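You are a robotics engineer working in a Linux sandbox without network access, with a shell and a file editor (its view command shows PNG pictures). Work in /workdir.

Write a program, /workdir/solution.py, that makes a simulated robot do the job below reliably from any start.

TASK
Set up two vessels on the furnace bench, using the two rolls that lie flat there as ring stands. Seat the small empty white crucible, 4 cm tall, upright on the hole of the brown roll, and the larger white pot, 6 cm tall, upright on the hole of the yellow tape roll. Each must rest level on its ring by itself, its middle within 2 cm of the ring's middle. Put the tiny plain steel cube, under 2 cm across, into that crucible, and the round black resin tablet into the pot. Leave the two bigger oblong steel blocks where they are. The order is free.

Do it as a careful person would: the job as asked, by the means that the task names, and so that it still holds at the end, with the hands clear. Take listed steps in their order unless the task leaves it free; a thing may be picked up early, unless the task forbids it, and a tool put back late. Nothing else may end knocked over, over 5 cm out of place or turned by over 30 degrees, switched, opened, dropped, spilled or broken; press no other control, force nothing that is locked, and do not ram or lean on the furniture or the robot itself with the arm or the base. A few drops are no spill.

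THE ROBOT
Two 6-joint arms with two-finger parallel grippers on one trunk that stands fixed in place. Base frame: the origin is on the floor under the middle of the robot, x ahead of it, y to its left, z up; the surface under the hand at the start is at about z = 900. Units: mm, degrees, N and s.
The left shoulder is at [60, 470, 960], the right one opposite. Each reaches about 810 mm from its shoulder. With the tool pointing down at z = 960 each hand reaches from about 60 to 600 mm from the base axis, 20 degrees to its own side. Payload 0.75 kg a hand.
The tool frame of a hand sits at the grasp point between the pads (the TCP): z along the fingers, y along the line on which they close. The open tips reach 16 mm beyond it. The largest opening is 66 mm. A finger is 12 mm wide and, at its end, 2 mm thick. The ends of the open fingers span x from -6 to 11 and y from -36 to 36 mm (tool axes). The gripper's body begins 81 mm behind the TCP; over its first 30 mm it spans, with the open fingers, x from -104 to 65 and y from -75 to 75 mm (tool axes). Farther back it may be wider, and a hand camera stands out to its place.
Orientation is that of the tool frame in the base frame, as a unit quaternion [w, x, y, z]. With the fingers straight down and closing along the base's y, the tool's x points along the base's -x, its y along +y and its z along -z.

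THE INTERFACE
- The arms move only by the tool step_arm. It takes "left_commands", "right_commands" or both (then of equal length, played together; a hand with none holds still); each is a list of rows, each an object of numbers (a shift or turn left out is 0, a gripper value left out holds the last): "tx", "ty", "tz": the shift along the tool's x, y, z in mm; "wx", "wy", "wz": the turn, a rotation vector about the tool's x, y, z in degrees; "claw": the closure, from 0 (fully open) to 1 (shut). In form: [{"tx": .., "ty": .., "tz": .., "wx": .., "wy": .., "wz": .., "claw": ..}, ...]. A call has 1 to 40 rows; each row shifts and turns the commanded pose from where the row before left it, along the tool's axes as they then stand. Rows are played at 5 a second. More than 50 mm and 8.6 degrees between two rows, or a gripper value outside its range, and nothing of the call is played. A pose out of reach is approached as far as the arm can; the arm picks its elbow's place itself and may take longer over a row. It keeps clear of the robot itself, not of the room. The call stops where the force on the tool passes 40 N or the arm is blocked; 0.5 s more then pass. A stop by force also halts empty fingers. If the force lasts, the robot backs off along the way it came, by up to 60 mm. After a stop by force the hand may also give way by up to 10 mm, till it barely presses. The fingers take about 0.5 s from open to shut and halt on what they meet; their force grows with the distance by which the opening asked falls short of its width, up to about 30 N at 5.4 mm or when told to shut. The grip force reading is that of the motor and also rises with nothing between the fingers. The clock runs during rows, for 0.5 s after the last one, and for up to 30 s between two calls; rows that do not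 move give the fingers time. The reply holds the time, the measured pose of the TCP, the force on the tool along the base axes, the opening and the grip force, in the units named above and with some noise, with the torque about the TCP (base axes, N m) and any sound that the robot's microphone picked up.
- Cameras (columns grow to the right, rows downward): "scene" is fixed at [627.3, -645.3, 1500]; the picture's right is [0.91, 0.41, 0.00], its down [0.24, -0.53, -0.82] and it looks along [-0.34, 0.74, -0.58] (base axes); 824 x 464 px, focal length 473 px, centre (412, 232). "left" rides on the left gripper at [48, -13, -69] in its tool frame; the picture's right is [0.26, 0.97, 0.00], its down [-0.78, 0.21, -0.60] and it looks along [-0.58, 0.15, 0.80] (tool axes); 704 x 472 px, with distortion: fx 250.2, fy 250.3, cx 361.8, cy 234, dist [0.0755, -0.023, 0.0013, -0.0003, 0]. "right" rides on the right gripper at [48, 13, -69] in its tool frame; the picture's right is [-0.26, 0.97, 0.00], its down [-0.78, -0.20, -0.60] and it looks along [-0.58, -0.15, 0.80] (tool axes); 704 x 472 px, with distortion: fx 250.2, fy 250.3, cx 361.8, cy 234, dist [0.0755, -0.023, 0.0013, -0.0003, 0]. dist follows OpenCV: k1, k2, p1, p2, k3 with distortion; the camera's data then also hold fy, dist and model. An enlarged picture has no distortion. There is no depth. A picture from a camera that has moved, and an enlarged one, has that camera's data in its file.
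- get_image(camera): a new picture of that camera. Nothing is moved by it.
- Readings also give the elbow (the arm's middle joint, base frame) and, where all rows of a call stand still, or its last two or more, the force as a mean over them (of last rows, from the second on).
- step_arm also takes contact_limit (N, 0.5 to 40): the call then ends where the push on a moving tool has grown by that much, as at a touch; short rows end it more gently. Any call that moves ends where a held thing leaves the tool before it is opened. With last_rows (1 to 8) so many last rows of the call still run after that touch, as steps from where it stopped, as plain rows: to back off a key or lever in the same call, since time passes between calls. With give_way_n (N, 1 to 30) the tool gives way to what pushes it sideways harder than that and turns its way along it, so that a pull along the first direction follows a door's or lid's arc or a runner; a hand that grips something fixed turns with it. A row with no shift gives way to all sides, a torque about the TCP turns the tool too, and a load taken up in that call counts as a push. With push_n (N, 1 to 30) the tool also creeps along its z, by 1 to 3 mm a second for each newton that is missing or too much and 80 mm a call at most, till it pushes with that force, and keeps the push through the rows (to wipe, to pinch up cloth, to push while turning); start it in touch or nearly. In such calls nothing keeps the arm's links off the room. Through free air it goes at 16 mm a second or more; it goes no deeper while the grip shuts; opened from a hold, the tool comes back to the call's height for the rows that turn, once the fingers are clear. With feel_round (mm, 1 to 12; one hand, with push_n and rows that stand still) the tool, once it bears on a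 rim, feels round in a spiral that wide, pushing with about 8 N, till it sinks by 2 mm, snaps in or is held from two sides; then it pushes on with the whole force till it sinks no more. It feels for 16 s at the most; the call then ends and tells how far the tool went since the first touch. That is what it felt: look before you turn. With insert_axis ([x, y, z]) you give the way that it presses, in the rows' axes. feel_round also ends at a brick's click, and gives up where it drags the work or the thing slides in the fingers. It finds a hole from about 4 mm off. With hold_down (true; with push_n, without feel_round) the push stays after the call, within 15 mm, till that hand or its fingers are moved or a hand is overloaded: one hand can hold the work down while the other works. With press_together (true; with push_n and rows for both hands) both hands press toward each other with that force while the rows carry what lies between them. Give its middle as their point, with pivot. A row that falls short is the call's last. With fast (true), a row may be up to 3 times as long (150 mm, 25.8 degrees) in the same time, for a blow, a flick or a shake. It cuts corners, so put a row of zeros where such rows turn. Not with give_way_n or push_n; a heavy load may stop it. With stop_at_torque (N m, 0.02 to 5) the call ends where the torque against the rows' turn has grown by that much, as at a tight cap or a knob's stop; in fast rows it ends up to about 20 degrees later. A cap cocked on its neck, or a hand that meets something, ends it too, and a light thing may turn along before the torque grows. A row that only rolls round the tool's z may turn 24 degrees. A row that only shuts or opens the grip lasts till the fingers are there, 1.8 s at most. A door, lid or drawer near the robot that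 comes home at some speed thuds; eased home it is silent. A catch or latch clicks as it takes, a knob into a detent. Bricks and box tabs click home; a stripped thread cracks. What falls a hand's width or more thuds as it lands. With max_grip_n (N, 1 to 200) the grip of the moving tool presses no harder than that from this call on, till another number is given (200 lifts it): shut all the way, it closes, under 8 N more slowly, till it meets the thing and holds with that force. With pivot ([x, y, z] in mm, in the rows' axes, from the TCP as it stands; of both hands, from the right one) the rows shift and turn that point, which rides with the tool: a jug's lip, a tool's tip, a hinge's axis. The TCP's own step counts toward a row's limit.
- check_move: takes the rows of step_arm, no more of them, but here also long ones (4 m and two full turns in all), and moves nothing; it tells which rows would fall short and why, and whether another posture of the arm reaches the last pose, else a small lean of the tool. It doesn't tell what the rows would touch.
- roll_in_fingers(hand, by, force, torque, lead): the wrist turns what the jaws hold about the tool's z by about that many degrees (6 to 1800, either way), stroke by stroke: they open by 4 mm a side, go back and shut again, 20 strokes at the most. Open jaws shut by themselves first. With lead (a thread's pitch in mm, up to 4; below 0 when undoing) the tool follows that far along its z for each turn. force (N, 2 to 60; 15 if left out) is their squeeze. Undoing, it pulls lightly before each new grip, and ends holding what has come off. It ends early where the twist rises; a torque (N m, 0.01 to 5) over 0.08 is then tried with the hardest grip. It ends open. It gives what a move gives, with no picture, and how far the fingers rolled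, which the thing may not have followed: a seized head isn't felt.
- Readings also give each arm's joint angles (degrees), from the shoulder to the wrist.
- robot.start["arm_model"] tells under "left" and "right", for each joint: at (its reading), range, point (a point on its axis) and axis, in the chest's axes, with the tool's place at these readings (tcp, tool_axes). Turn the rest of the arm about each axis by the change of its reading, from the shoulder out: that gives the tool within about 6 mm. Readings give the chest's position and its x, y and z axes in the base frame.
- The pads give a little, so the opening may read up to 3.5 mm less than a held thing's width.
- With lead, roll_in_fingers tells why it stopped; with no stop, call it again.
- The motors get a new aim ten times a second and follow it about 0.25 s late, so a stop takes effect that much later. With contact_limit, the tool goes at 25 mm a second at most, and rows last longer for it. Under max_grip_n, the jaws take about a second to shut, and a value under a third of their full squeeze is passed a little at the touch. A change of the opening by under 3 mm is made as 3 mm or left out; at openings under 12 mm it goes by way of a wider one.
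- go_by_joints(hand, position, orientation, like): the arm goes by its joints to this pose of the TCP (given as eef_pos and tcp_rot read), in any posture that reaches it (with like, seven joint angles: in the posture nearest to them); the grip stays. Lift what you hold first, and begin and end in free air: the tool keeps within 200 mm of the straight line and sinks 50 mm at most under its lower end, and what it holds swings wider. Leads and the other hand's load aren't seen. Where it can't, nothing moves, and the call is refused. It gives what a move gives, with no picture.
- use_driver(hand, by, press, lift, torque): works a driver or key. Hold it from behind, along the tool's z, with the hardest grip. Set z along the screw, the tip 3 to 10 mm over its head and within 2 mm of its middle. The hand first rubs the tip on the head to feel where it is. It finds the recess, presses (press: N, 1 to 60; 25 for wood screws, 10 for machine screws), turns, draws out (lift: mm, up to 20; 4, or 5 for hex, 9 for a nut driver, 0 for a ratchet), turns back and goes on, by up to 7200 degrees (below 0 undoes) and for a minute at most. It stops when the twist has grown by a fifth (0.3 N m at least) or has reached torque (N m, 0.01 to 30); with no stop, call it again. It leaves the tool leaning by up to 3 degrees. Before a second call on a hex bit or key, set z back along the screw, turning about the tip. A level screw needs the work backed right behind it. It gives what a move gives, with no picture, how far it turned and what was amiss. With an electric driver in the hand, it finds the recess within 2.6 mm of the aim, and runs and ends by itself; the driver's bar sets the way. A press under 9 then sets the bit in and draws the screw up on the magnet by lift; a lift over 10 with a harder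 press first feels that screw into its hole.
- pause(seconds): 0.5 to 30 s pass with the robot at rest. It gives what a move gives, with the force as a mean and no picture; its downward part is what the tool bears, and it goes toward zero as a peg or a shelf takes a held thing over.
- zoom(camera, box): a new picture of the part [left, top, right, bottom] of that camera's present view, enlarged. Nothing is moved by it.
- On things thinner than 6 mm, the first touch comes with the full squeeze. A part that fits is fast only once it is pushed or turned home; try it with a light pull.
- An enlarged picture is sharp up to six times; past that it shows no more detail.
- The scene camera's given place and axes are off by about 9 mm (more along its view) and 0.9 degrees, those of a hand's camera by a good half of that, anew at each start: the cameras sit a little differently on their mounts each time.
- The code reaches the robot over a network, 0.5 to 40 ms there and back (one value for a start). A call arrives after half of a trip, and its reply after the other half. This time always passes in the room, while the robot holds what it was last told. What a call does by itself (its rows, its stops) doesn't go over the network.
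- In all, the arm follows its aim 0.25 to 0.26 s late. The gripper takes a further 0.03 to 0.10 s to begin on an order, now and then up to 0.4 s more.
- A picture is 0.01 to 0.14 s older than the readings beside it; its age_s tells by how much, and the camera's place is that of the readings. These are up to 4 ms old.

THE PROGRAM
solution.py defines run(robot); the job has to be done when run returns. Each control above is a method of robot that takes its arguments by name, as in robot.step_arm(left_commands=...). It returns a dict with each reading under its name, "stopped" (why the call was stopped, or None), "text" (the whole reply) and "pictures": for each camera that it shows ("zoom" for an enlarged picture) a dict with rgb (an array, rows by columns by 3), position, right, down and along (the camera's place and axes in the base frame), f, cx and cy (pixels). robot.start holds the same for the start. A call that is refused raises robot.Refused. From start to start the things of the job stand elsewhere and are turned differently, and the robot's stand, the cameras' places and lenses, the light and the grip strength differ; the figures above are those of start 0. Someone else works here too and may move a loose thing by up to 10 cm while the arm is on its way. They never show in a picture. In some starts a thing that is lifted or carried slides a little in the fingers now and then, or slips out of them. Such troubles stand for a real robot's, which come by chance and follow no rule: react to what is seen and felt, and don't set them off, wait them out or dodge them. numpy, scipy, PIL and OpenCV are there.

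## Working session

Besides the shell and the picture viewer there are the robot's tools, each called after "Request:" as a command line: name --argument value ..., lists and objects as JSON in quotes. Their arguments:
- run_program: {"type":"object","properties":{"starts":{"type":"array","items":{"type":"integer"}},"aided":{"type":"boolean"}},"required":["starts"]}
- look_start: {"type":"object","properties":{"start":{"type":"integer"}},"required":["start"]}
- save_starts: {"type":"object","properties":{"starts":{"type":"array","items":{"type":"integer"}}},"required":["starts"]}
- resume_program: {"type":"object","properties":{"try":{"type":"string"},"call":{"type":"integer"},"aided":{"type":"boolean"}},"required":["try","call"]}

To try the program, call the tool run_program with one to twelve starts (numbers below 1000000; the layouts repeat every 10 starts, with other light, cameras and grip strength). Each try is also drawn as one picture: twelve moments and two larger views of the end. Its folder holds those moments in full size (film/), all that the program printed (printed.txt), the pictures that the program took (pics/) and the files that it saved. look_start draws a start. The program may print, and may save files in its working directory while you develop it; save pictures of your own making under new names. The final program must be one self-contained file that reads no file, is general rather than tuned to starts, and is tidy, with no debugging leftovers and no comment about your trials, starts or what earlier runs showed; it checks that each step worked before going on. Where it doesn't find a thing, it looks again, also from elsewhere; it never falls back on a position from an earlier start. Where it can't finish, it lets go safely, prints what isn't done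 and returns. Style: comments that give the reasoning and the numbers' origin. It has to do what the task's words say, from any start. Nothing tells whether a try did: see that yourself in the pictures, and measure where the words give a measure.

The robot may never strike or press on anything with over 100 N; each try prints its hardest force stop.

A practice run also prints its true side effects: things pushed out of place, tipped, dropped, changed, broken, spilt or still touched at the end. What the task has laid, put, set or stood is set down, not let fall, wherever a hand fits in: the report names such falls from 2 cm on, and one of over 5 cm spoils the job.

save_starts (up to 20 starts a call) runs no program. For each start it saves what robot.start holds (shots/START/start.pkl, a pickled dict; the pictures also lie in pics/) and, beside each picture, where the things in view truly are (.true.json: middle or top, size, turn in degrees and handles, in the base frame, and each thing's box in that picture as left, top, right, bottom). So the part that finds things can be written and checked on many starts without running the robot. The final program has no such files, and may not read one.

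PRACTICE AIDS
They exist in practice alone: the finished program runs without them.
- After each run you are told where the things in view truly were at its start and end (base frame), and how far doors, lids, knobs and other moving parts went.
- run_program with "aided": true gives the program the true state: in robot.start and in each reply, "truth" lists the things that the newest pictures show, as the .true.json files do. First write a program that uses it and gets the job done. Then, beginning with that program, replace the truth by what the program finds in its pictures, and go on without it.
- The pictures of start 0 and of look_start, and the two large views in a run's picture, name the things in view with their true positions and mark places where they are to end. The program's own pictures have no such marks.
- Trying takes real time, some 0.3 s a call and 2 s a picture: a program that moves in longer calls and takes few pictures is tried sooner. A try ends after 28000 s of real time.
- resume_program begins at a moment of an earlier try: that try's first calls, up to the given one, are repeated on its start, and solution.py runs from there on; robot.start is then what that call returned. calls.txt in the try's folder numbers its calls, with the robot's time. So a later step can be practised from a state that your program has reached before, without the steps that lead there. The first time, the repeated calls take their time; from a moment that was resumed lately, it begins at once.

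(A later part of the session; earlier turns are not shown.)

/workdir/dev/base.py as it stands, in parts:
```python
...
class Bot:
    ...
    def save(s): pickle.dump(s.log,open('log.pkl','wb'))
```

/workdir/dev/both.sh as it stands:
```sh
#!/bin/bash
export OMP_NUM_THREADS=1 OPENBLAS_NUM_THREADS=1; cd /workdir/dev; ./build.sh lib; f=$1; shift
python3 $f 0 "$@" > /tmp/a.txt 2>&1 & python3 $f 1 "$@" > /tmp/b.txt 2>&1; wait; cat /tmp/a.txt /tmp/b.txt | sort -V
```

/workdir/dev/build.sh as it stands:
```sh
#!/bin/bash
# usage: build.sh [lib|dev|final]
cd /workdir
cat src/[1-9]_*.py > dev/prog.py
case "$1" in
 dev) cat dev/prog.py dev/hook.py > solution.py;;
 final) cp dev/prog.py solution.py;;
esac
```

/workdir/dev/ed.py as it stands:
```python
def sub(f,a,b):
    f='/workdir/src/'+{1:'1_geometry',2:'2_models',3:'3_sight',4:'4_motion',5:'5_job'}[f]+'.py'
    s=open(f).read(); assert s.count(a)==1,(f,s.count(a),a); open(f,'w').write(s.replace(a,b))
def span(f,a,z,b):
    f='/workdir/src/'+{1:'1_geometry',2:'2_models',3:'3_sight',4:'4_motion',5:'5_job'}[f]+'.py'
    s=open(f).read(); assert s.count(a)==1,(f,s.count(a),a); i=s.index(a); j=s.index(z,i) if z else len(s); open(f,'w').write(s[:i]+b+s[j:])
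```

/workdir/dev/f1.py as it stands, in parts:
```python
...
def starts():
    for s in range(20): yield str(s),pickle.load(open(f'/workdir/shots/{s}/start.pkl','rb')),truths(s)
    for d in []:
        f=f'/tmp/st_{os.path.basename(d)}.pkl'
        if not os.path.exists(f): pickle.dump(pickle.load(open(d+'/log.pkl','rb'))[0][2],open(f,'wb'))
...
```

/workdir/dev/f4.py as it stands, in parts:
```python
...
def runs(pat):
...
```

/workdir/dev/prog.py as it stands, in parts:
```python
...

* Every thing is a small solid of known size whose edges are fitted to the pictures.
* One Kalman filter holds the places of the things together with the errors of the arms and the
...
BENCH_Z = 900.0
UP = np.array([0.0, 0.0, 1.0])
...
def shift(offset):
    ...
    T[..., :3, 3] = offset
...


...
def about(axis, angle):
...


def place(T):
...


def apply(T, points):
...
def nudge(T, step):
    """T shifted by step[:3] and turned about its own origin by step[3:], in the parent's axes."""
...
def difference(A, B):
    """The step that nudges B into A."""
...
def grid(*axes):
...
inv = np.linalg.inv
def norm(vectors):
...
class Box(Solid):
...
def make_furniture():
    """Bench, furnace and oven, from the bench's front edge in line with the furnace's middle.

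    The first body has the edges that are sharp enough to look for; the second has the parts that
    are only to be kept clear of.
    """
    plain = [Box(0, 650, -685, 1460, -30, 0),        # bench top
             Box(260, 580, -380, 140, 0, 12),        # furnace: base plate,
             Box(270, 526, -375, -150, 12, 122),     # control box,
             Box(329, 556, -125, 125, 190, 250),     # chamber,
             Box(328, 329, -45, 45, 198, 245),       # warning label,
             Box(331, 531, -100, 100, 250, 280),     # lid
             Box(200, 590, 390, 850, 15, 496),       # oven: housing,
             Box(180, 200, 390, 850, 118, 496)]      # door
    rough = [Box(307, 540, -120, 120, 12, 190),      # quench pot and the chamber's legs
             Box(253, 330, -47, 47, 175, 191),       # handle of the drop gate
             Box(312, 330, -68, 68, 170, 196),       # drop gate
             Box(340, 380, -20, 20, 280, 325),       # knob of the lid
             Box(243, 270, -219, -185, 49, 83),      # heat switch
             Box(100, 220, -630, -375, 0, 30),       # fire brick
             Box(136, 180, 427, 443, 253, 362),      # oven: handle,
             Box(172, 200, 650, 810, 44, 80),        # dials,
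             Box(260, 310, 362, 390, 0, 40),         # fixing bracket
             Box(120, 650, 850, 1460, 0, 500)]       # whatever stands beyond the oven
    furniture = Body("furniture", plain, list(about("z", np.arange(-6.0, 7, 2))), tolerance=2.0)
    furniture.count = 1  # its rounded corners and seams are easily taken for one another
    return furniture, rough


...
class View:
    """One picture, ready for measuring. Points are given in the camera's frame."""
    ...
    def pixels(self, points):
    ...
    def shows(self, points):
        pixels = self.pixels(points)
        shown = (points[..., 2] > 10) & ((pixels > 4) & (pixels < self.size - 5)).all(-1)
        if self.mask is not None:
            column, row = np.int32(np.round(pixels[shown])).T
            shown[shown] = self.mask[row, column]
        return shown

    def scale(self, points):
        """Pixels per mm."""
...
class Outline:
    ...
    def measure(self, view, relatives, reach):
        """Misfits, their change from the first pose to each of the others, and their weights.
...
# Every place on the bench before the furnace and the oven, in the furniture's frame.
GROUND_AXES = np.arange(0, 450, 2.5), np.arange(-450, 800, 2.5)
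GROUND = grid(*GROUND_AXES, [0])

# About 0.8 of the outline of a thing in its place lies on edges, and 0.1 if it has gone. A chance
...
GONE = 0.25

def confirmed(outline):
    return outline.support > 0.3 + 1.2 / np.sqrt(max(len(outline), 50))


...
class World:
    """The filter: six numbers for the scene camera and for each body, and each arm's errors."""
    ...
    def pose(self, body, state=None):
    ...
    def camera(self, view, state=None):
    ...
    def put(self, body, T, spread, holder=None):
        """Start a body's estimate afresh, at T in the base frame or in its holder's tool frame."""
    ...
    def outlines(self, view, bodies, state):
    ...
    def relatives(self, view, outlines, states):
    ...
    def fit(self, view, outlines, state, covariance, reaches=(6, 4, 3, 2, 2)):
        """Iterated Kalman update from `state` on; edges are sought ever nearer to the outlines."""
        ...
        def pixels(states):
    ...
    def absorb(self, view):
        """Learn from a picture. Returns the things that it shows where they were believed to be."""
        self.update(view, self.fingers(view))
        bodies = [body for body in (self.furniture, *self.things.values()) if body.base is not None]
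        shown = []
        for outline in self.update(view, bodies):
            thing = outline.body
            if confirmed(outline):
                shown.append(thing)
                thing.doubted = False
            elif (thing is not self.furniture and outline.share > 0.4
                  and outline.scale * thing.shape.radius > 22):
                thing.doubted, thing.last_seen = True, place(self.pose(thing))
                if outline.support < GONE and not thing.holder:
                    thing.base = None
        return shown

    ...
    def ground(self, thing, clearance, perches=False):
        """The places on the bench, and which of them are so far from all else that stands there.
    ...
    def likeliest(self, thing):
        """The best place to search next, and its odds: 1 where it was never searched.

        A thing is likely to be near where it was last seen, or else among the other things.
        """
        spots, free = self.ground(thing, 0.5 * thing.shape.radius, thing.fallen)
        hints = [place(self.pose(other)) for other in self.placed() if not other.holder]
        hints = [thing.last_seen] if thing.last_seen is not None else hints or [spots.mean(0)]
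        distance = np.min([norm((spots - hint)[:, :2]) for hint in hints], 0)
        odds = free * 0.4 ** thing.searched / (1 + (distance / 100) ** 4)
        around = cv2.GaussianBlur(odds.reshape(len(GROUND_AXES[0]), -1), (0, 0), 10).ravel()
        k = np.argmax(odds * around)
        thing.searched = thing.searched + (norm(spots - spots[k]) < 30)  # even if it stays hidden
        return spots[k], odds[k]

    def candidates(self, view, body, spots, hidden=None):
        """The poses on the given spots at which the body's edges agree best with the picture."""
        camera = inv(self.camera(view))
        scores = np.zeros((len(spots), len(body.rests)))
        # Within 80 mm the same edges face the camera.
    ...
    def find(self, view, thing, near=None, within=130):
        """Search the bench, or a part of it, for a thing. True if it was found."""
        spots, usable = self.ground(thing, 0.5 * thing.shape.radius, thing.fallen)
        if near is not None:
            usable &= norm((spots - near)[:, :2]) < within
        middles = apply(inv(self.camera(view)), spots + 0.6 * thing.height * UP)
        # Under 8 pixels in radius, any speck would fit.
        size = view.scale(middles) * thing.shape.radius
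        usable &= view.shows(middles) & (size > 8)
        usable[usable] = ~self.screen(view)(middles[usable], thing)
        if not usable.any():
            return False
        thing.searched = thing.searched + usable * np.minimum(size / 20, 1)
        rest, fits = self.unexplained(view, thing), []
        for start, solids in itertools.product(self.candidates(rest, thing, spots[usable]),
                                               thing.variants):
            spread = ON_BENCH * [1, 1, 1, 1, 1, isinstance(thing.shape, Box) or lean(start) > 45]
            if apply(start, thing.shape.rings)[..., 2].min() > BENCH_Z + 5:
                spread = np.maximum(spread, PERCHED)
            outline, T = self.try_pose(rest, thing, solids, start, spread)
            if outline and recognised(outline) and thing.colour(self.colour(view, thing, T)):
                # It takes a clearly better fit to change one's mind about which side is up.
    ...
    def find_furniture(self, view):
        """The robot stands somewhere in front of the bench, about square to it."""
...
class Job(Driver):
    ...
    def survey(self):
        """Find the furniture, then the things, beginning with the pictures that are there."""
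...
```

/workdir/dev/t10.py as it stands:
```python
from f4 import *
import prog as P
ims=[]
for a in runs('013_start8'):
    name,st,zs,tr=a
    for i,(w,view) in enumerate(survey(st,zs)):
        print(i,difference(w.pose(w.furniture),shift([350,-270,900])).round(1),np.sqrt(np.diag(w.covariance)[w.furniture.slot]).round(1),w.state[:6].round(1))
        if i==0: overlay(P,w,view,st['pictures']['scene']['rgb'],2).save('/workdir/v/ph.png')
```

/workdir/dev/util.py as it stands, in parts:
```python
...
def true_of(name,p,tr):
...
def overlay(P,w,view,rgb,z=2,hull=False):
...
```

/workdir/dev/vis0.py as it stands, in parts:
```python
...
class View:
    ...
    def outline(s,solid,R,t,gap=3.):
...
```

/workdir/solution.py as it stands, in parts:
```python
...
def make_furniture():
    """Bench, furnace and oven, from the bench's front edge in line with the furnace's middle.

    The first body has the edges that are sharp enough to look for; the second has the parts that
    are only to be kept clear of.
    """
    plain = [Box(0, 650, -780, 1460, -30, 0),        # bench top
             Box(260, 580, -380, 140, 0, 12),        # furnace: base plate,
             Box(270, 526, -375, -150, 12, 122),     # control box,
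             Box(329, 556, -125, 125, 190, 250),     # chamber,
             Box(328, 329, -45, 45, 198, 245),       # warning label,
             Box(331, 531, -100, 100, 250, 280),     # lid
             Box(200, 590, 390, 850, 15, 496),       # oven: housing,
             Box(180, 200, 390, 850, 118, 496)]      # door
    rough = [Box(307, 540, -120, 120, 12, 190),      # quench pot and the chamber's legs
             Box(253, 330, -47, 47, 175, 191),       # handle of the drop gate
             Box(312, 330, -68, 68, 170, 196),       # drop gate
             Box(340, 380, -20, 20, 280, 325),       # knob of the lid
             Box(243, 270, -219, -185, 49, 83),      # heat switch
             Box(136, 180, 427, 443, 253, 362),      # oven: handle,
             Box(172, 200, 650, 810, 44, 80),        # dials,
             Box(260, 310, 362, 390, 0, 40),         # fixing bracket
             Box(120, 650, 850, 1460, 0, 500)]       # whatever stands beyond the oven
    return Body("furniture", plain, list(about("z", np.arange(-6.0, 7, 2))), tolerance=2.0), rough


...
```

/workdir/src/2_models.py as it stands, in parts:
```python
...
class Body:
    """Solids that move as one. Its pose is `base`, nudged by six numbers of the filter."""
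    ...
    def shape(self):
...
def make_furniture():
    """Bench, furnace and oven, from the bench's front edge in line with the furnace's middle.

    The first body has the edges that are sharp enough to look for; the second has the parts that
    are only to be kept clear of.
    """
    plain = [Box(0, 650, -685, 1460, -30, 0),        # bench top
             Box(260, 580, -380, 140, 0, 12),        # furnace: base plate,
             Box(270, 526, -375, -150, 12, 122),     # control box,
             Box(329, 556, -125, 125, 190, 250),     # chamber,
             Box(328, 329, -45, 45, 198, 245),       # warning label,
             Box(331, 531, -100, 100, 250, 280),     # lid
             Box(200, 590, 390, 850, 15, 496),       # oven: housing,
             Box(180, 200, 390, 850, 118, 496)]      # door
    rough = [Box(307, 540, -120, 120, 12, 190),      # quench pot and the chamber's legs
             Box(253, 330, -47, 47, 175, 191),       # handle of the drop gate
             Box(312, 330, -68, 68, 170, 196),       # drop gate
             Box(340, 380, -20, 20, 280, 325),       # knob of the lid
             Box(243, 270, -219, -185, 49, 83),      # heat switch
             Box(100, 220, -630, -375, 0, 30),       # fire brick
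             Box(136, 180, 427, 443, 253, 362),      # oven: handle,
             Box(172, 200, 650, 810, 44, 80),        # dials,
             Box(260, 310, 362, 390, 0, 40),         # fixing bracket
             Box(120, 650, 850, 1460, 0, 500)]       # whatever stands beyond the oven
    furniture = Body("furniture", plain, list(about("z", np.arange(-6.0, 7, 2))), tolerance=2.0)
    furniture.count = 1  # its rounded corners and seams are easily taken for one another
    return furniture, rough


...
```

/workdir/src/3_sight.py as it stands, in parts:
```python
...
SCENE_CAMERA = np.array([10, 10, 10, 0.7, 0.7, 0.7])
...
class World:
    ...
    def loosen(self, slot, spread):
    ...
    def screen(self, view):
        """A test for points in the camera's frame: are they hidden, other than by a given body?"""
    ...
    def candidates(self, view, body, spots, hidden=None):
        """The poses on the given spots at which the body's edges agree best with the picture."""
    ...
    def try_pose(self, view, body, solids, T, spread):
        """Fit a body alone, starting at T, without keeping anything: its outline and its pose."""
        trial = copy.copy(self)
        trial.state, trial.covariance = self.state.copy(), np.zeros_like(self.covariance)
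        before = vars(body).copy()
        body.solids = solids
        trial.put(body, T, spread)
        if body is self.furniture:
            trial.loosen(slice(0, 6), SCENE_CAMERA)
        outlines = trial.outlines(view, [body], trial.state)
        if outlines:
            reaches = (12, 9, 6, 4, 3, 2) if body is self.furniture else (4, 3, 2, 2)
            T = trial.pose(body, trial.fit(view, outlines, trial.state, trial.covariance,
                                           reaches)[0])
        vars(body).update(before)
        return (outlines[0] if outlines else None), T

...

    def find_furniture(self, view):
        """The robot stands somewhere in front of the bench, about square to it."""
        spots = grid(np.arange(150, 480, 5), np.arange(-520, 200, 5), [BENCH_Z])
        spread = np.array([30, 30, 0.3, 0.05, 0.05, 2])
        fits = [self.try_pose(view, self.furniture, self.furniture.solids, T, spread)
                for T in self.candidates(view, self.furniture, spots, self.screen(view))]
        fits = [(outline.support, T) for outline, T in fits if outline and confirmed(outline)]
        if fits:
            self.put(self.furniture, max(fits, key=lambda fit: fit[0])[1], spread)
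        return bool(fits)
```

View /workdir/v/ph.png

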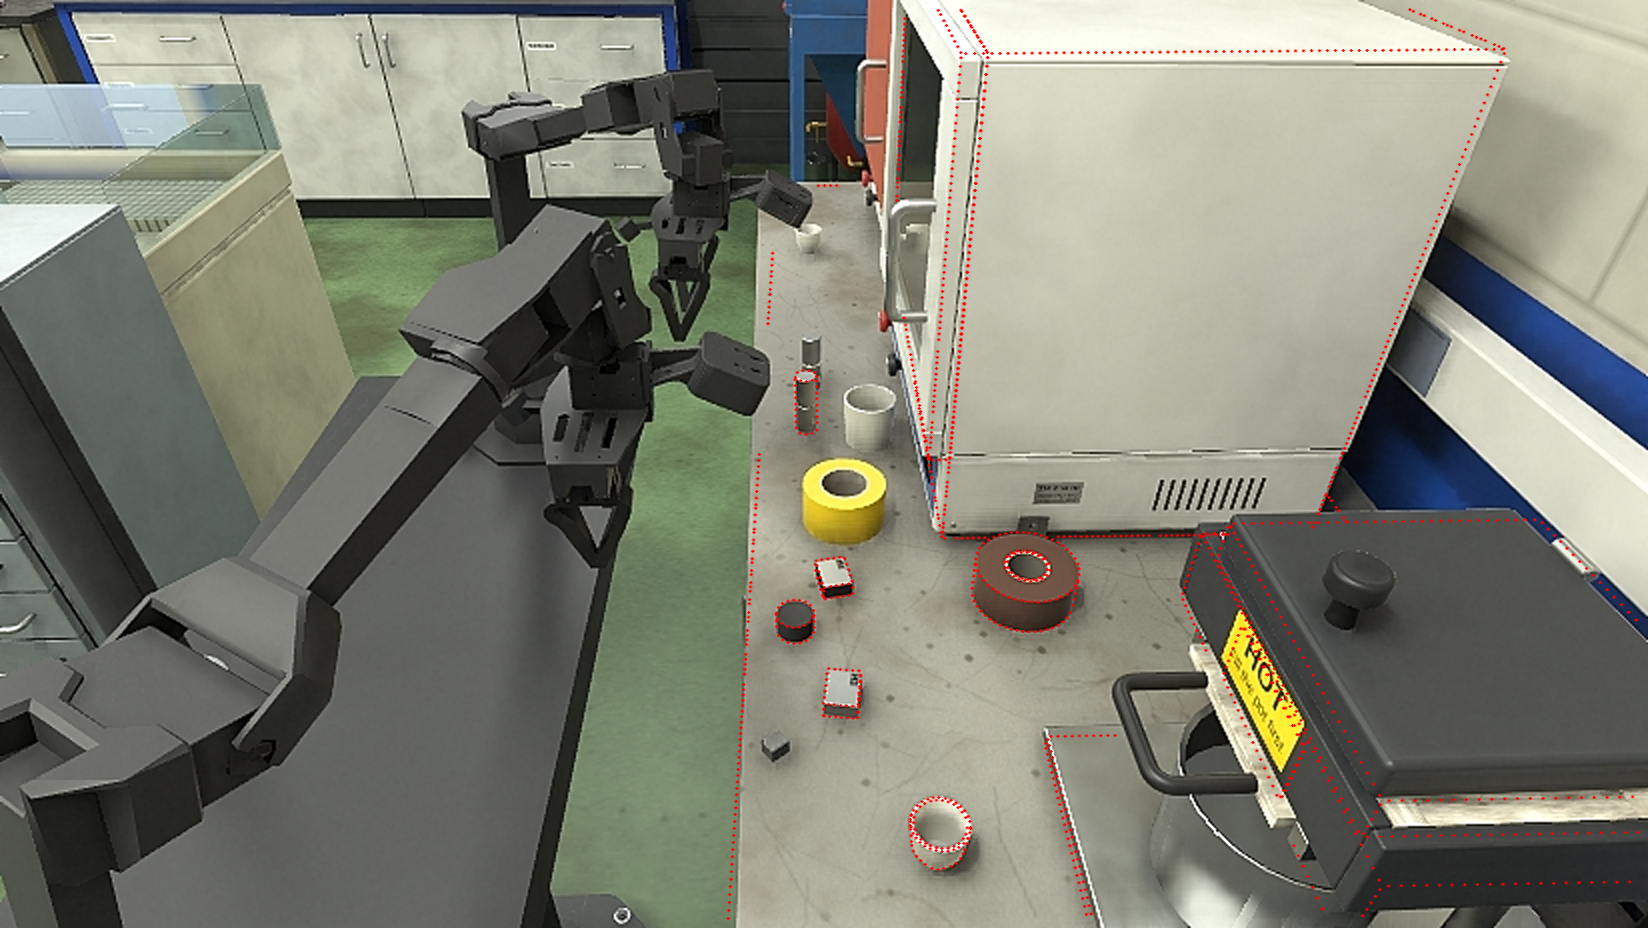

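```bash
cd /workdir/dev; cat > t11.py <<'E'
from f4 import *
import prog as P
L=[(n,st) for n,st,zs,tr in runs('013_start[058]')]+[(n,st) for n,st,zs,tr in runs('010_start8')]+[(n,st) for n,st,tr in starts() if int(n) in(8,11,12,13,18)]
for name,st in L[int(sys.argv[1])::2]:
    s=int(name.split('start')[-1])%10; truth=shift([250+ROOM[s][0],-220+ROOM[s][1],900])
    w=World(st); view=View('scene',st['pictures']['scene']); w.find_furniture(view); T0=w.furniture.base; res=[]; t0=time.time()
    w.furniture.count=25
    for d in grid([-12,0,12],[-12,0,12],[0],[0],[0],[-1.2,0,1.2]):
        w.put(w.furniture,nudge(T0,d),[30,30,.3,.05,.05,2]); o=w.outlines(view,[w.furniture],w.state)
        state,cov=w.fit(view,o,w.state,w.covariance,(12,9,6,4,3,2,2))
        res.append((round(o[0].support,2),difference(w.pose(w.furniture,state),truth)[[0,1,5]].round(1).tolist(),state[:6].round(1).tolist()))
    res.sort(reverse=True); print(name,'%.1fs'%(time.time()-t0),[r[0] for r in res][::3]); [print(name,'   ',r) for r in res[:1]+res[13:14]]
E
./both.sh t11.py
```

```text
8 1.0s [np.float64(0.67), np.float64(0.66), np.float64(0.64), np.float64(0.61), np.float64(0.53), np.float64(0.5), np.float64(0.43), np.float64(0.41), np.float64(0.39)]
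8     (np.float64(0.52), [-30.1, -9.6, -2.3], [-0.3, 0.4, -1.1, 0.1, -0.0, -0.1])
8     (np.float64(0.67), [-8.6, 7.8, 0.2], [-1.4, -0.2, 12.4, 0.4, -0.1, -0.1])
010_start8 1.0s [np.float64(0.67), np.float64(0.66), np.float64(0.64), np.float64(0.61), np.float64(0.53), np.float64(0.5), np.float64(0.43), np.float64(0.41), np.float64(0.39)]
010_start8     (np.float64(0.52), [-30.1, -9.6, -2.3], [-0.3, 0.4, -1.1, 0.1, -0.0, -0.1])
010_start8     (np.float64(0.67), [-8.6, 7.8, 0.2], [-1.4, -0.2, 12.4, 0.4, -0.1, -0.1])
11 1.2s [np.float64(0.8), np.float64(0.8), np.float64(0.79), np.float64(0.73), np.float64(0.71), np.float64(0.68), np.float64(0.6), np.float64(0.57), np.float64(0.51)]
11     (np.float64(0.8), [8.5, 0.4, -1.2], [2.3, -0.4, -2.9, 0.3, 0.4, -0.1])
11     (np.float64(0.71), [7.3, -12.7, -0.6], [1.1, -0.3, -2.7, -0.0, 0.4, 0.0])
12 0.9s [np.float64(0.91), np.float64(0.88), np.float64(0.83), np.float64(0.77), np.float64(0.73), np.float64(0.67), np.float64(0.63), np.float64(0.58), np.float64(0.46)]
12     (np.float64(0.72), [10.8, 3.4, 1.8], [-0.0, -1.1, 1.7, -0.1, -0.2, 0.1])
12     (np.float64(0.91), [7.7, -3.4, 0.9], [-1.0, 1.0, 7.6, -0.1, -0.1, -0.1])
13 1.1s [np.float64(0.81), np.float64(0.79), np.float64(0.7), np.float64(0.68), np.float64(0.63), np.float64(0.56), np.float64(0.54), np.float64(0.5), np.float64(0.45)]
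13     (np.float64(0.59), [2.9, 15.0, -0.5], [-0.0, 0.2, -0.3, -0.3, 0.1, 0.1])
13     (np.float64(0.81), [10.6, 5.1, 0.1], [0.4, 1.3, -2.5, -0.6, 0.2, 0.1])
013_start0 0.8s [np.float64(0.81), np.float64(0.79), np.float64(0.72), np.float64(0.68), np.float64(0.66), np.float64(0.61), np.float64(0.53), np.float64(0.5), np.float64(0.46)]
013_start0     (np.float64(0.65), [0.7, -6.3, -0.1], [-0.2, -0.1, 4.5, -0.2, -0.3, 0.0])
013_start0     (np.float64(0.81), [2.2, 8.2, 0.0], [-0.4, 0.9, 2.7, 0.2, -0.3, -0.2])
013_start5 0.9s [np.float64(0.84), np.float64(0.83), np.float64(0.79), np.float64(0.71), np.float64(0.69), np.float64(0.64), np.float64(0.61), np.float64(0.57), np.float64(0.48)]
013_start5     (np.float64(0.65), [-11.6, 22.2, -2.1], [0.3, 0.1, -3.5, 0.0, -0.0, 0.1])
013_start5     (np.float64(0.84), [2.2, 12.4, -0.3], [0.1, -0.2, 5.9, -0.1, 0.1, 0.0])
013_start8 1.0s [np.float64(0.67), np.float64(0.66), np.float64(0.64), np.float64(0.61), np.float64(0.53), np.float64(0.5), np.float64(0.43), np.float64(0.41), np.float64(0.39)]
013_start8     (np.float64(0.52), [-30.1, -9.6, -2.3], [-0.3, 0.4, -1.1, 0.1, -0.0, -0.1])
013_start8     (np.float64(0.67), [-8.6, 7.8, 0.2], [-1.4, -0.2, 12.4, 0.4, -0.1, -0.1])
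18 1.1s [np.float64(0.83), np.float64(0.81), np.float64(0.77), np.float64(0.76), np.float64(0.73), np.float64(0.7), np.float64(0.61), np.float64(0.51), np.float64(0.46)]
18     (np.float64(0.73), [8.0, 13.0, 0.4], [-0.2, -0.9, 7.4, 0.1, -0.0, 0.1])
18     (np.float64(0.83), [7.0, 3.4, 0.3], [-0.1, 0.1, 5.4, -0.1, 0.0, -0.0])
```

```bash
cd /workdir/dev; python3 - <<'E'
from ed import *
span(3,"    def find_furniture(self, view):",None,'''    def find_furniture(self, view):
        """The robot stands somewhere in front of the bench, about square to it."""
        furniture, spots = self.furniture, grid(np.arange(150, 480, 5), np.arange(-520, 200, 5),
                                                [BENCH_Z])
        # A fit is easily caught by neighbouring edges. So it is begun again from around the best
        # so far, with another height of the camera and another x, y and yaw of the furniture.
        varied = np.eye(len(self.state))[[2, *furniture.slot.start + np.array([0, 1, 5])]]
        kicks = grid([0, -8, 8], [0, -12, 12], [0, -12, 12], [0, -1.2, 1.2]) @ varied
        for T in self.candidates(view, furniture, spots, self.screen(view)):
            self.put(furniture, T, [30, 30, 0.3, 0.05, 0.05, 2])
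            outlines, support, best = self.outlines(view, [furniture], self.state), 0, self.state
            for kick in np.tile(kicks, (2, 1)) if outlines else ():
                state, covariance = self.fit(view, outlines, best + kick, self.covariance,
                                             (9, 6, 4, 3, 2, 2))
                if outlines[0].support > support:
                    support, best = outlines[0].support, state
            if support > 0.55:
                self.state, self.covariance = best, covariance
                # From now on the things tell more: its corners are round and its seams many.
                furniture.count = 1
                return True
            furniture.base = None
        return False
''')
sub(3,"""        if body is self.furniture:
            trial.loosen(slice(0, 6), SCENE_CAMERA)
        outlines = trial.outlines(view, [body], trial.state)
        if outlines:
            reaches = (12, 9, 6, 4, 3, 2) if body is self.furniture else (4, 3, 2, 2)
            T = trial.pose(body, trial.fit(view, outlines, trial.state, trial.covariance,
                                           reaches)[0])
""","""        outlines = trial.outlines(view, [body], trial.state)
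        if outlines:
            state = trial.fit(view, outlines, trial.state, trial.covariance, (4, 3, 2, 2))[0]
            T = trial.pose(body, state)
""")
sub(2,"""    furniture = Body("furniture", plain, list(about("z", np.arange(-6.0, 7, 2))), tolerance=2.0)
    furniture.count = 1  # its rounded corners and seams are easily taken for one another
    return furniture, rough
""","""    return Body("furniture", plain, list(about("z", np.arange(-6.0, 7, 2))), tolerance=2.0), rough
""")
E
sed -i 's/furniture.count = 1$/furniture.count = 1/' ../src/3_sight.py; timeout 560 ./both.sh f4.py; ./build.sh lib; python3 t10.py
```

```text
10 rms 1.7 1.5 1.2 n 9 scale 0.005 yaw 0.2 furn 0.8 1.9 -0.1 ['second stud WRONG 329 501'] 12s
010_start7 rms 0.7 0.8 0.7 0.7 0.8 0.7 n 8 scale 0.003 yaw -0.1 furn 1.1 2.7 -0.1 ['second stud missing'] 13s
010_start8 rms 0.6 0.5 0.4 0.4 0.4 n 10 scale 0.001 yaw 0.6 furn 3.1 -2.2 0.2 [] 10s
11 rms 2.5 2.8 2.8 n 9 scale 0.009 yaw -0.7 furn -2.0 -1.1 -0.1 ['cube missing'] 17s
12 rms 0.6 0.6 1.1 n 7 scale 0.006 yaw 0.5 furn 1.3 4.1 0.0 ['crucible missing', 'stud missing', 'second stud missing'] 16s
13 rms 1.5 3.2 3.0 n 9 scale 0.012 yaw -0.0 furn 1.9 -3.7 0.1 ['cube missing'] 13s
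013_start0 rms 2.2 2.4 1.5 1.7 1.5 1.4 n 9 scale 0.006 yaw 0.2 furn 3.0 -0.7 0.1 ['second stud WRONG 328 505'] 10s
013_start1 rms 1.5 1.6 1.1 0.7 0.7 1.0 n 9 scale 0.003 yaw -1.0 furn 1.3 -1.3 0.0 ['cube missing'] 12s
013_start2 rms 1.1 1.0 0.7 0.4 0.4 0.4 n 8 scale 0.001 yaw 0.2 furn 1.4 2.0 0.0 ['stud missing', 'second stud missing'] 12s
013_start3 rms 1.2 1.0 1.1 0.8 0.9 1.0 n 10 scale 0.003 yaw 0.7 furn 3.3 -0.3 0.2 [] 12s
013_start4 rms 0.6 0.5 0.5 0.4 0.5 0.5 n 10 scale 0.002 yaw 0.2 furn 2.8 -0.7 0.2 [] 12s
013_start5 rms 4.5 3.5 3.0 3.1 2.4 n 10 scale 0.008 yaw -0.4 furn 2.2 -3.7 0.1 [] 12s
013_start6 rms 0.8 0.7 1.0 0.7 0.6 0.6 n 10 scale -0.001 yaw -0.5 furn 2.4 0.3 0.2 [] 13s
013_start8 rms 0.6 0.5 0.5 0.4 0.4 n 10 scale 0.000 yaw 0.6 furn 2.8 -1.6 0.2 [] 13s
013_start9 rms 3.6 3.6 3.6 3.6 3.5 3.5 n 10 scale 0.003 yaw -0.0 furn 0.1 2.2 -0.0 [] 14s
14 rms 0.5 1.3 1.8 n 9 scale 0.006 yaw 0.2 furn 0.7 0.1 0.1 ['cube missing'] 16s
15 rms 0.7 0.9 0.8 n 10 scale 0.001 yaw -0.3 furn 1.3 1.2 0.0 [] 11s
16 rms 0.8 1.0 1.0 n 8 scale -0.003 yaw -0.2 furn 2.6 -1.2 0.2 ['second stud missing', 'cube missing'] 13s
17 rms 1.3 1.1 0.9 n 7 scale 0.005 yaw -0.6 furn 0.9 -2.2 0.1 ['cube missing'] 12s
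18 rms 1.6 0.8 0.9 n 10 scale 0.003 yaw 0.2 furn 2.7 -3.9 0.2 [] 12s
19 rms 0.9 1.1 0.8 n 8 scale 0.002 yaw -0.1 furn -1.7 -0.9 -0.1 ['crucible missing', 'cube missing'] 15s
0 [ 2.3 11.8  0.   0.   0.   0.8] [7.5 7.5 0.3 0.  0.  0.6] [-1.6 -4.7 18.1  1.1 -0.6 -0. ]
1 [ 2.5 11.6  0.   0.   0.   0.8] [7.2 7.3 0.3 0.  0.  0.6] [-1.5 -4.3 19.4  1.  -0.6 -0. ]
2 [ 2.4 11.6  0.   0.   0.   0.8] [6.8 6.9 0.3 0.  0.  0.5] [-1.6 -4.1 19.1  1.  -0.6 -0. ]
3 [ 2.6 -0.6  0.   0.   0.   0.9] [5.4 5.2 0.3 0.  0.  0.5] [ -0.5 -16.5  18.5   1.   -0.6   0.1]
4 [0.9 1.  0.  0.  0.  0.8] [4.6 4.4 0.3 0.  0.  0.4] [ -2.8 -15.   18.6   1.   -0.6  -0. ]
```

View /workdir/v/ph.png

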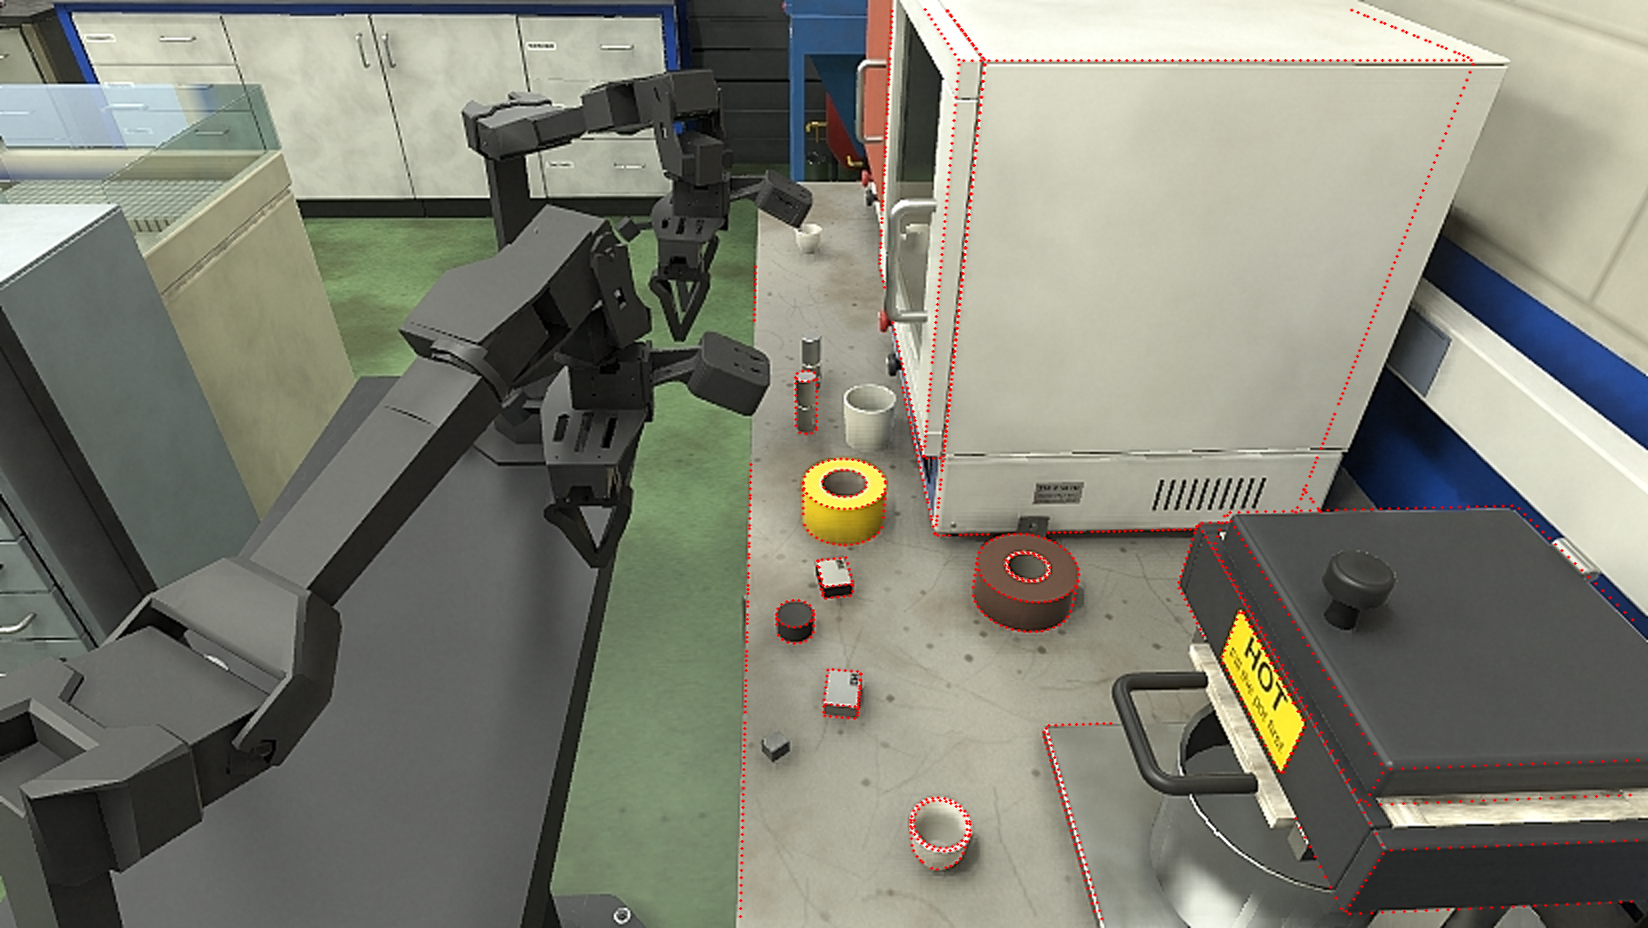

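```bash
cd /workdir/dev; python3 - <<'E'
from ed import *
sub(2,"Box(200, 590, 390, 850, 15, 496)","Box(200, 618, 390, 850, 15, 496)")
E
./build.sh lib
cat > t10.py <<'E'
from f4 import *
import prog as P
for a in runs(sys.argv[1]):
    name,st,zs,tr=a
    for i,(w,view) in enumerate(survey(st,zs)):
        print(i,{n:(place(w.pose(b))[:2]-true_of(n,place(w.pose(b)),tr)['centre'][:2]).round().tolist() for n,b in w.things.items() if b.base is not None and true_of(n,place(w.pose(b)),tr)})
        if i==int(sys.argv[2]): overlay(P,w,view,([st['pictures']['scene']]+zs+[st['pictures'][c] for c in('left','right')])[i]['rgb'],1.5).save('/workdir/v/ph.png')
E
python3 t10.py 013_start9 3
```

```text
0 {'yellow roll': [-5.0, 21.0], 'brown roll': [-4.0, 19.0], 'pot': [-3.0, 19.0], 'tablet': [3.0, 13.0], 'block': [-4.0, 20.0], 'second block': [-5.0, 19.0], 'stud': [-3.0, 23.0]}
1 {'yellow roll': [-5.0, 19.0], 'brown roll': [-5.0, 18.0], 'pot': [-3.0, 18.0], 'crucible': [-9.0, 18.0], 'tablet': [3.0, 12.0], 'block': [-5.0, 19.0], 'second block': [-6.0, 19.0], 'stud': [-2.0, 21.0], 'cube': [-6.0, 18.0]}
2 {'yellow roll': [-5.0, 18.0], 'brown roll': [-5.0, 18.0], 'pot': [-4.0, 18.0], 'crucible': [-9.0, 17.0], 'tablet': [2.0, 11.0], 'block': [-5.0, 18.0], 'second block': [-6.0, 18.0], 'stud': [-3.0, 20.0], 'cube': [-7.0, 17.0]}
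3 {'yellow roll': [-5.0, 18.0], 'brown roll': [-5.0, 18.0], 'pot': [-4.0, 18.0], 'crucible': [-9.0, 17.0], 'tablet': [2.0, 11.0], 'block': [-5.0, 18.0], 'second block': [-6.0, 18.0], 'stud': [-3.0, 19.0], 'cube': [-6.0, 17.0]}
4 {'yellow roll': [-5.0, 10.0], 'brown roll': [-5.0, 10.0], 'pot': [-5.0, 9.0], 'crucible': [-8.0, 9.0], 'tablet': [3.0, 3.0], 'block': [-5.0, 10.0], 'second block': [-6.0, 10.0], 'stud': [-5.0, 11.0], 'second stud': [-5.0, 11.0], 'cube': [-6.0, 9.0]}
5 {'yellow roll': [-5.0, 11.0], 'brown roll': [-5.0, 11.0], 'pot': [-4.0, 10.0], 'crucible': [-7.0, 10.0], 'tablet': [3.0, 4.0], 'block': [-5.0, 11.0], 'second block': [-6.0, 11.0], 'stud': [-4.0, 12.0], 'second stud': [-4.0, 12.0], 'cube': [-5.0, 10.0]}
```

View /workdir/v/ph.png

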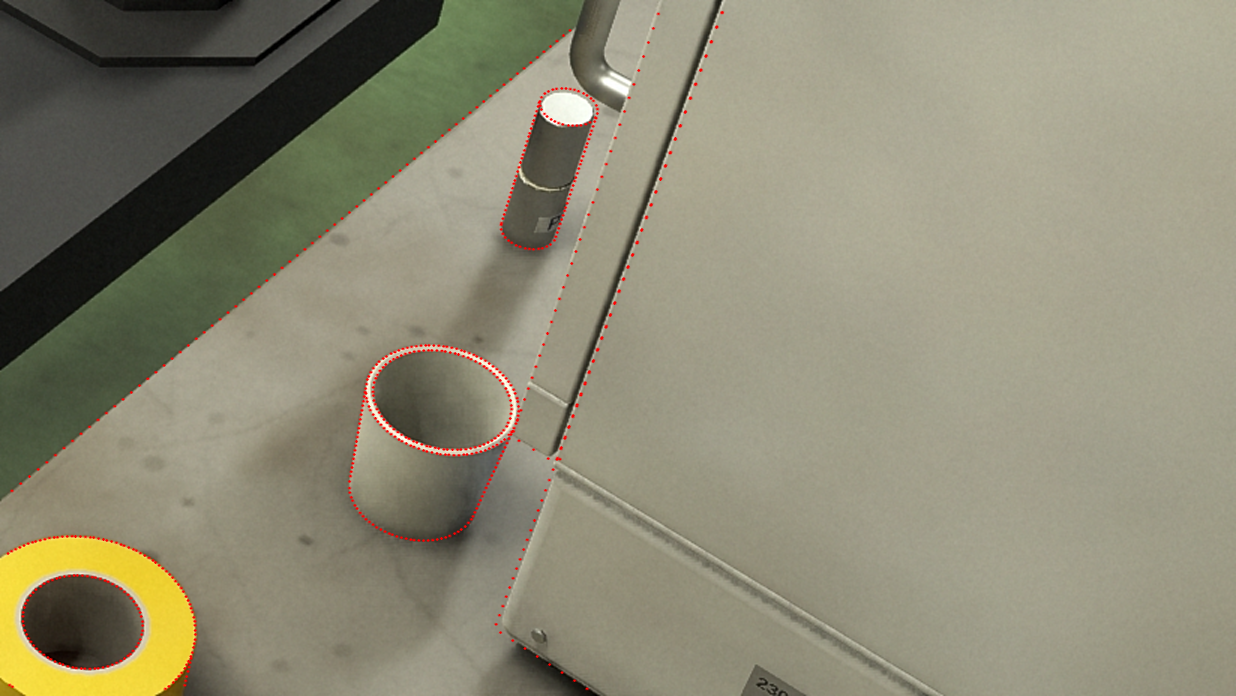

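```bash
cd /workdir/dev; cat > t10.py <<'E'
from f4 import *
import prog as P
ims=[]
for a in runs(sys.argv[1]):
    name,st,zs,tr=a
    for i,(w,view) in enumerate(survey(st,zs)):
        b=w.things[sys.argv[2]]
        if b.base is None: continue
        o=w.outlines(view,[b],w.state)
        if not o: continue
        o=o[0]; o.measure(view,w.relatives(view,[o],np.array([w.state]*2))[0],2); print(i,o.support,o.least_support,len(o),o.scale,b.doubted)
        z=max(1,int(4/o.scale)); im=overlay(P,w,view,([st['pictures']['scene']]+zs+[st['pictures'][c] for c in('left','right')])[i]['rgb'],z)
        c=view.pixels(apply(inv(w.camera(view)),place(w.pose(b))[None]+10*UP))[0]*z; ims.append(np.array(im.crop((int(c[0])-150,int(c[1])-150,int(c[0])+150,int(c[1])+150))))
Image.fromarray(np.hstack(ims)).save('/workdir/v/ph.png')
E
python3 t10.py 013_start9 tablet
```

```text
0 0.7368421052631579 0.4448848462866481 19 0.4455030076077082 False
1 0.5084745762711864 0.39258876030717493 59 1.3134900446660676 False
2 0.48936170212765956 0.32724492933302524 47 1.4905110574165221 False
5 0.1111111111111111 0.0018422264289415368 63 0.8064627299632088 False
```

View /workdir/v/ph.png

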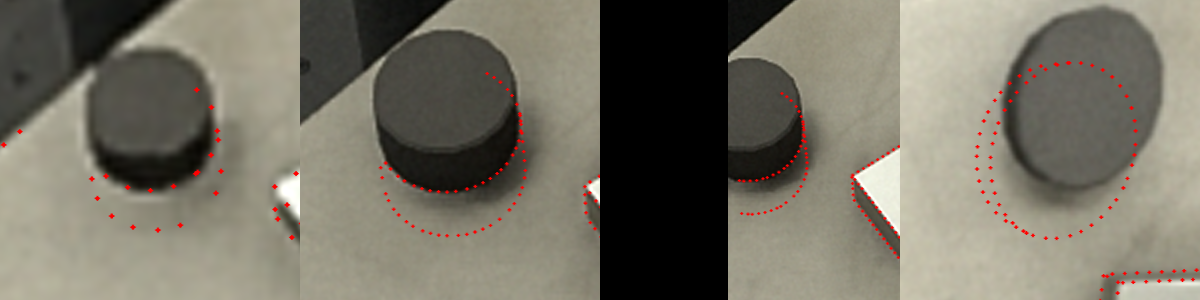

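```bash
cd /workdir/dev; python3 - <<'E'
from ed import *
span(3,"        spots, usable = self.ground(thing, 0.5","        rest, fits = ",'''        spots, free = self.ground(thing, 0.5 * thing.shape.radius, thing.fallen)
        if near is not None:
            free &= norm((spots - near)[:, :2]) < within
        middles = apply(inv(self.camera(view)), spots + 0.6 * thing.height * UP)
        # Under 8 pixels in radius, any speck would fit.
        size = view.scale(middles) * thing.shape.radius
        seen = free & view.shows(middles) & (size > 8)
        seen[seen] = ~self.screen(view)(middles[seen], thing)
        if not seen.any():
            return False
        thing.searched = thing.searched + seen * np.minimum(size / 20, 1)
        # Places just out of sight compete too, or half of a thing's edges would be fitted beside it.
        usable = free & (blurred(seen, 8) > 0.02)
''')
sub(3,"""        around = cv2.GaussianBlur(odds.reshape(len(GROUND_AXES[0]), -1), (0, 0), 10).ravel()
        k = np.argmax(odds * around)
""","""        k = np.argmax(odds * blurred(odds, 25))
""")
sub(3,"""GROUND_AXES = np.arange(0, 450, 2.5), np.arange(-450, 800, 2.5)
GROUND = grid(*GROUND_AXES, [0])
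""","""GROUND = grid(2.5 * np.arange(180), 2.5 * np.arange(-180, 320), [0])
""")
sub(3,"""def confirmed(outline):""","""def blurred(values, width):
    \"\"\"Values for the places of GROUND, smoothed over some millimetres.\"\"\"
    return cv2.GaussianBlur(np.float32(values).reshape(180, -1), (0, 0), width / 2.5).ravel()


def confirmed(outline):""")
span(3,"            thing = outline.body\n            if confirmed(outline):","        return shown",'''            thing, gone = outline.body, outline.support < GONE
            size = outline.scale * thing.shape.radius  # in pixels; small outlines are less telling
            if confirmed(outline):
                shown.append(thing)
                thing.doubted = False
            elif thing is not self.furniture and outline.share > 0.4 and size > (12 if gone else 22):
                thing.doubted, thing.last_seen = True, place(self.pose(thing))
                if gone and size > 22 and not thing.holder:
                    thing.base = None
''')
E
timeout 560 ./both.sh f4.py; ./build.sh dev
```

```text
10 rms 1.8 1.5 1.2 n 9 scale 0.005 yaw 0.1 furn 1.0 1.7 -0.0 ['second stud WRONG 329 501'] 11s
010_start7 rms 0.7 0.8 0.7 0.7 0.7 0.7 n 8 scale 0.003 yaw -0.1 furn 1.1 2.6 -0.1 ['second stud missing'] 16s
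010_start8 rms 0.7 0.5 0.4 0.4 0.4 n 10 scale 0.001 yaw 0.5 furn 2.4 -1.7 0.1 [] 12s
11 rms 2.2 2.6 2.6 n 9 scale 0.008 yaw -0.6 furn -2.0 -1.1 -0.1 ['cube missing'] 15s
12 rms 0.4 0.3 0.9 n 6 scale 0.004 yaw 0.6 furn 1.1 5.0 -0.0 ['crucible missing', 'second block missing', 'stud missing', 'second stud missing'] 16s
13 rms 1.1 3.1 2.9 n 8 scale 0.011 yaw -0.0 furn 1.7 -2.6 -0.0 ['pot missing', 'cube missing'] 12s
013_start0 rms 1.9 2.3 1.5 1.7 1.5 1.3 n 9 scale 0.006 yaw 0.2 furn 2.5 0.2 -0.1 ['second stud WRONG 328 504'] 11s
013_start1 rms 1.5 1.5 1.1 0.7 0.7 1.0 n 9 scale 0.003 yaw -0.9 furn 1.4 -1.7 0.0 ['cube missing'] 15s
013_start2 rms 1.1 1.0 0.7 0.4 0.4 0.4 n 8 scale 0.001 yaw 0.2 furn 1.4 2.0 -0.0 ['stud missing', 'second stud missing'] 12s
013_start3 rms 1.2 1.0 1.0 0.8 0.9 0.9 n 10 scale 0.003 yaw 0.7 furn 2.7 -0.9 0.1 [] 13s
013_start4 rms 0.5 0.7 0.6 0.6 0.7 0.7 n 10 scale 0.002 yaw 0.1 furn 1.3 -0.1 0.1 [] 13s
013_start5 rms 4.6 3.5 3.0 2.7 2.5 n 10 scale 0.009 yaw -0.4 furn 1.6 -3.3 -0.0 [] 12s
013_start6 rms 0.8 0.7 0.9 0.6 0.6 0.6 n 10 scale -0.001 yaw -0.5 furn 2.3 0.2 0.2 [] 13s
013_start8 rms 0.7 0.5 0.5 0.4 0.4 n 10 scale 0.000 yaw 0.6 furn 2.3 -1.3 0.2 [] 12s
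013_start9 rms 3.0 3.9 3.9 3.7 3.5 1.1 n 10 scale -0.002 yaw -0.2 furn 1.3 1.1 0.1 [] 17s
14 rms 0.5 1.3 1.8 n 9 scale 0.006 yaw 0.2 furn 0.6 0.1 0.1 ['cube missing'] 13s
15 rms 0.8 1.2 1.0 n 10 scale 0.001 yaw -0.3 furn 1.4 0.5 0.0 [] 11s
16 rms 0.8 1.0 1.0 n 8 scale -0.003 yaw -0.2 furn 2.5 -0.9 0.2 ['second stud missing', 'cube missing'] 14s
17 rms 1.2 1.4 1.2 n 7 scale 0.006 yaw -0.5 furn 0.7 -1.3 -0.0 ['cube missing'] 14s
18 rms 1.2 0.7 0.8 n 10 scale 0.002 yaw 0.2 furn 2.7 -3.3 0.2 [] 13s
19 rms 0.9 1.2 0.9 n 8 scale 0.003 yaw -0.2 furn -1.7 -1.1 -0.1 ['crucible missing', 'cube missing'] 14s
```

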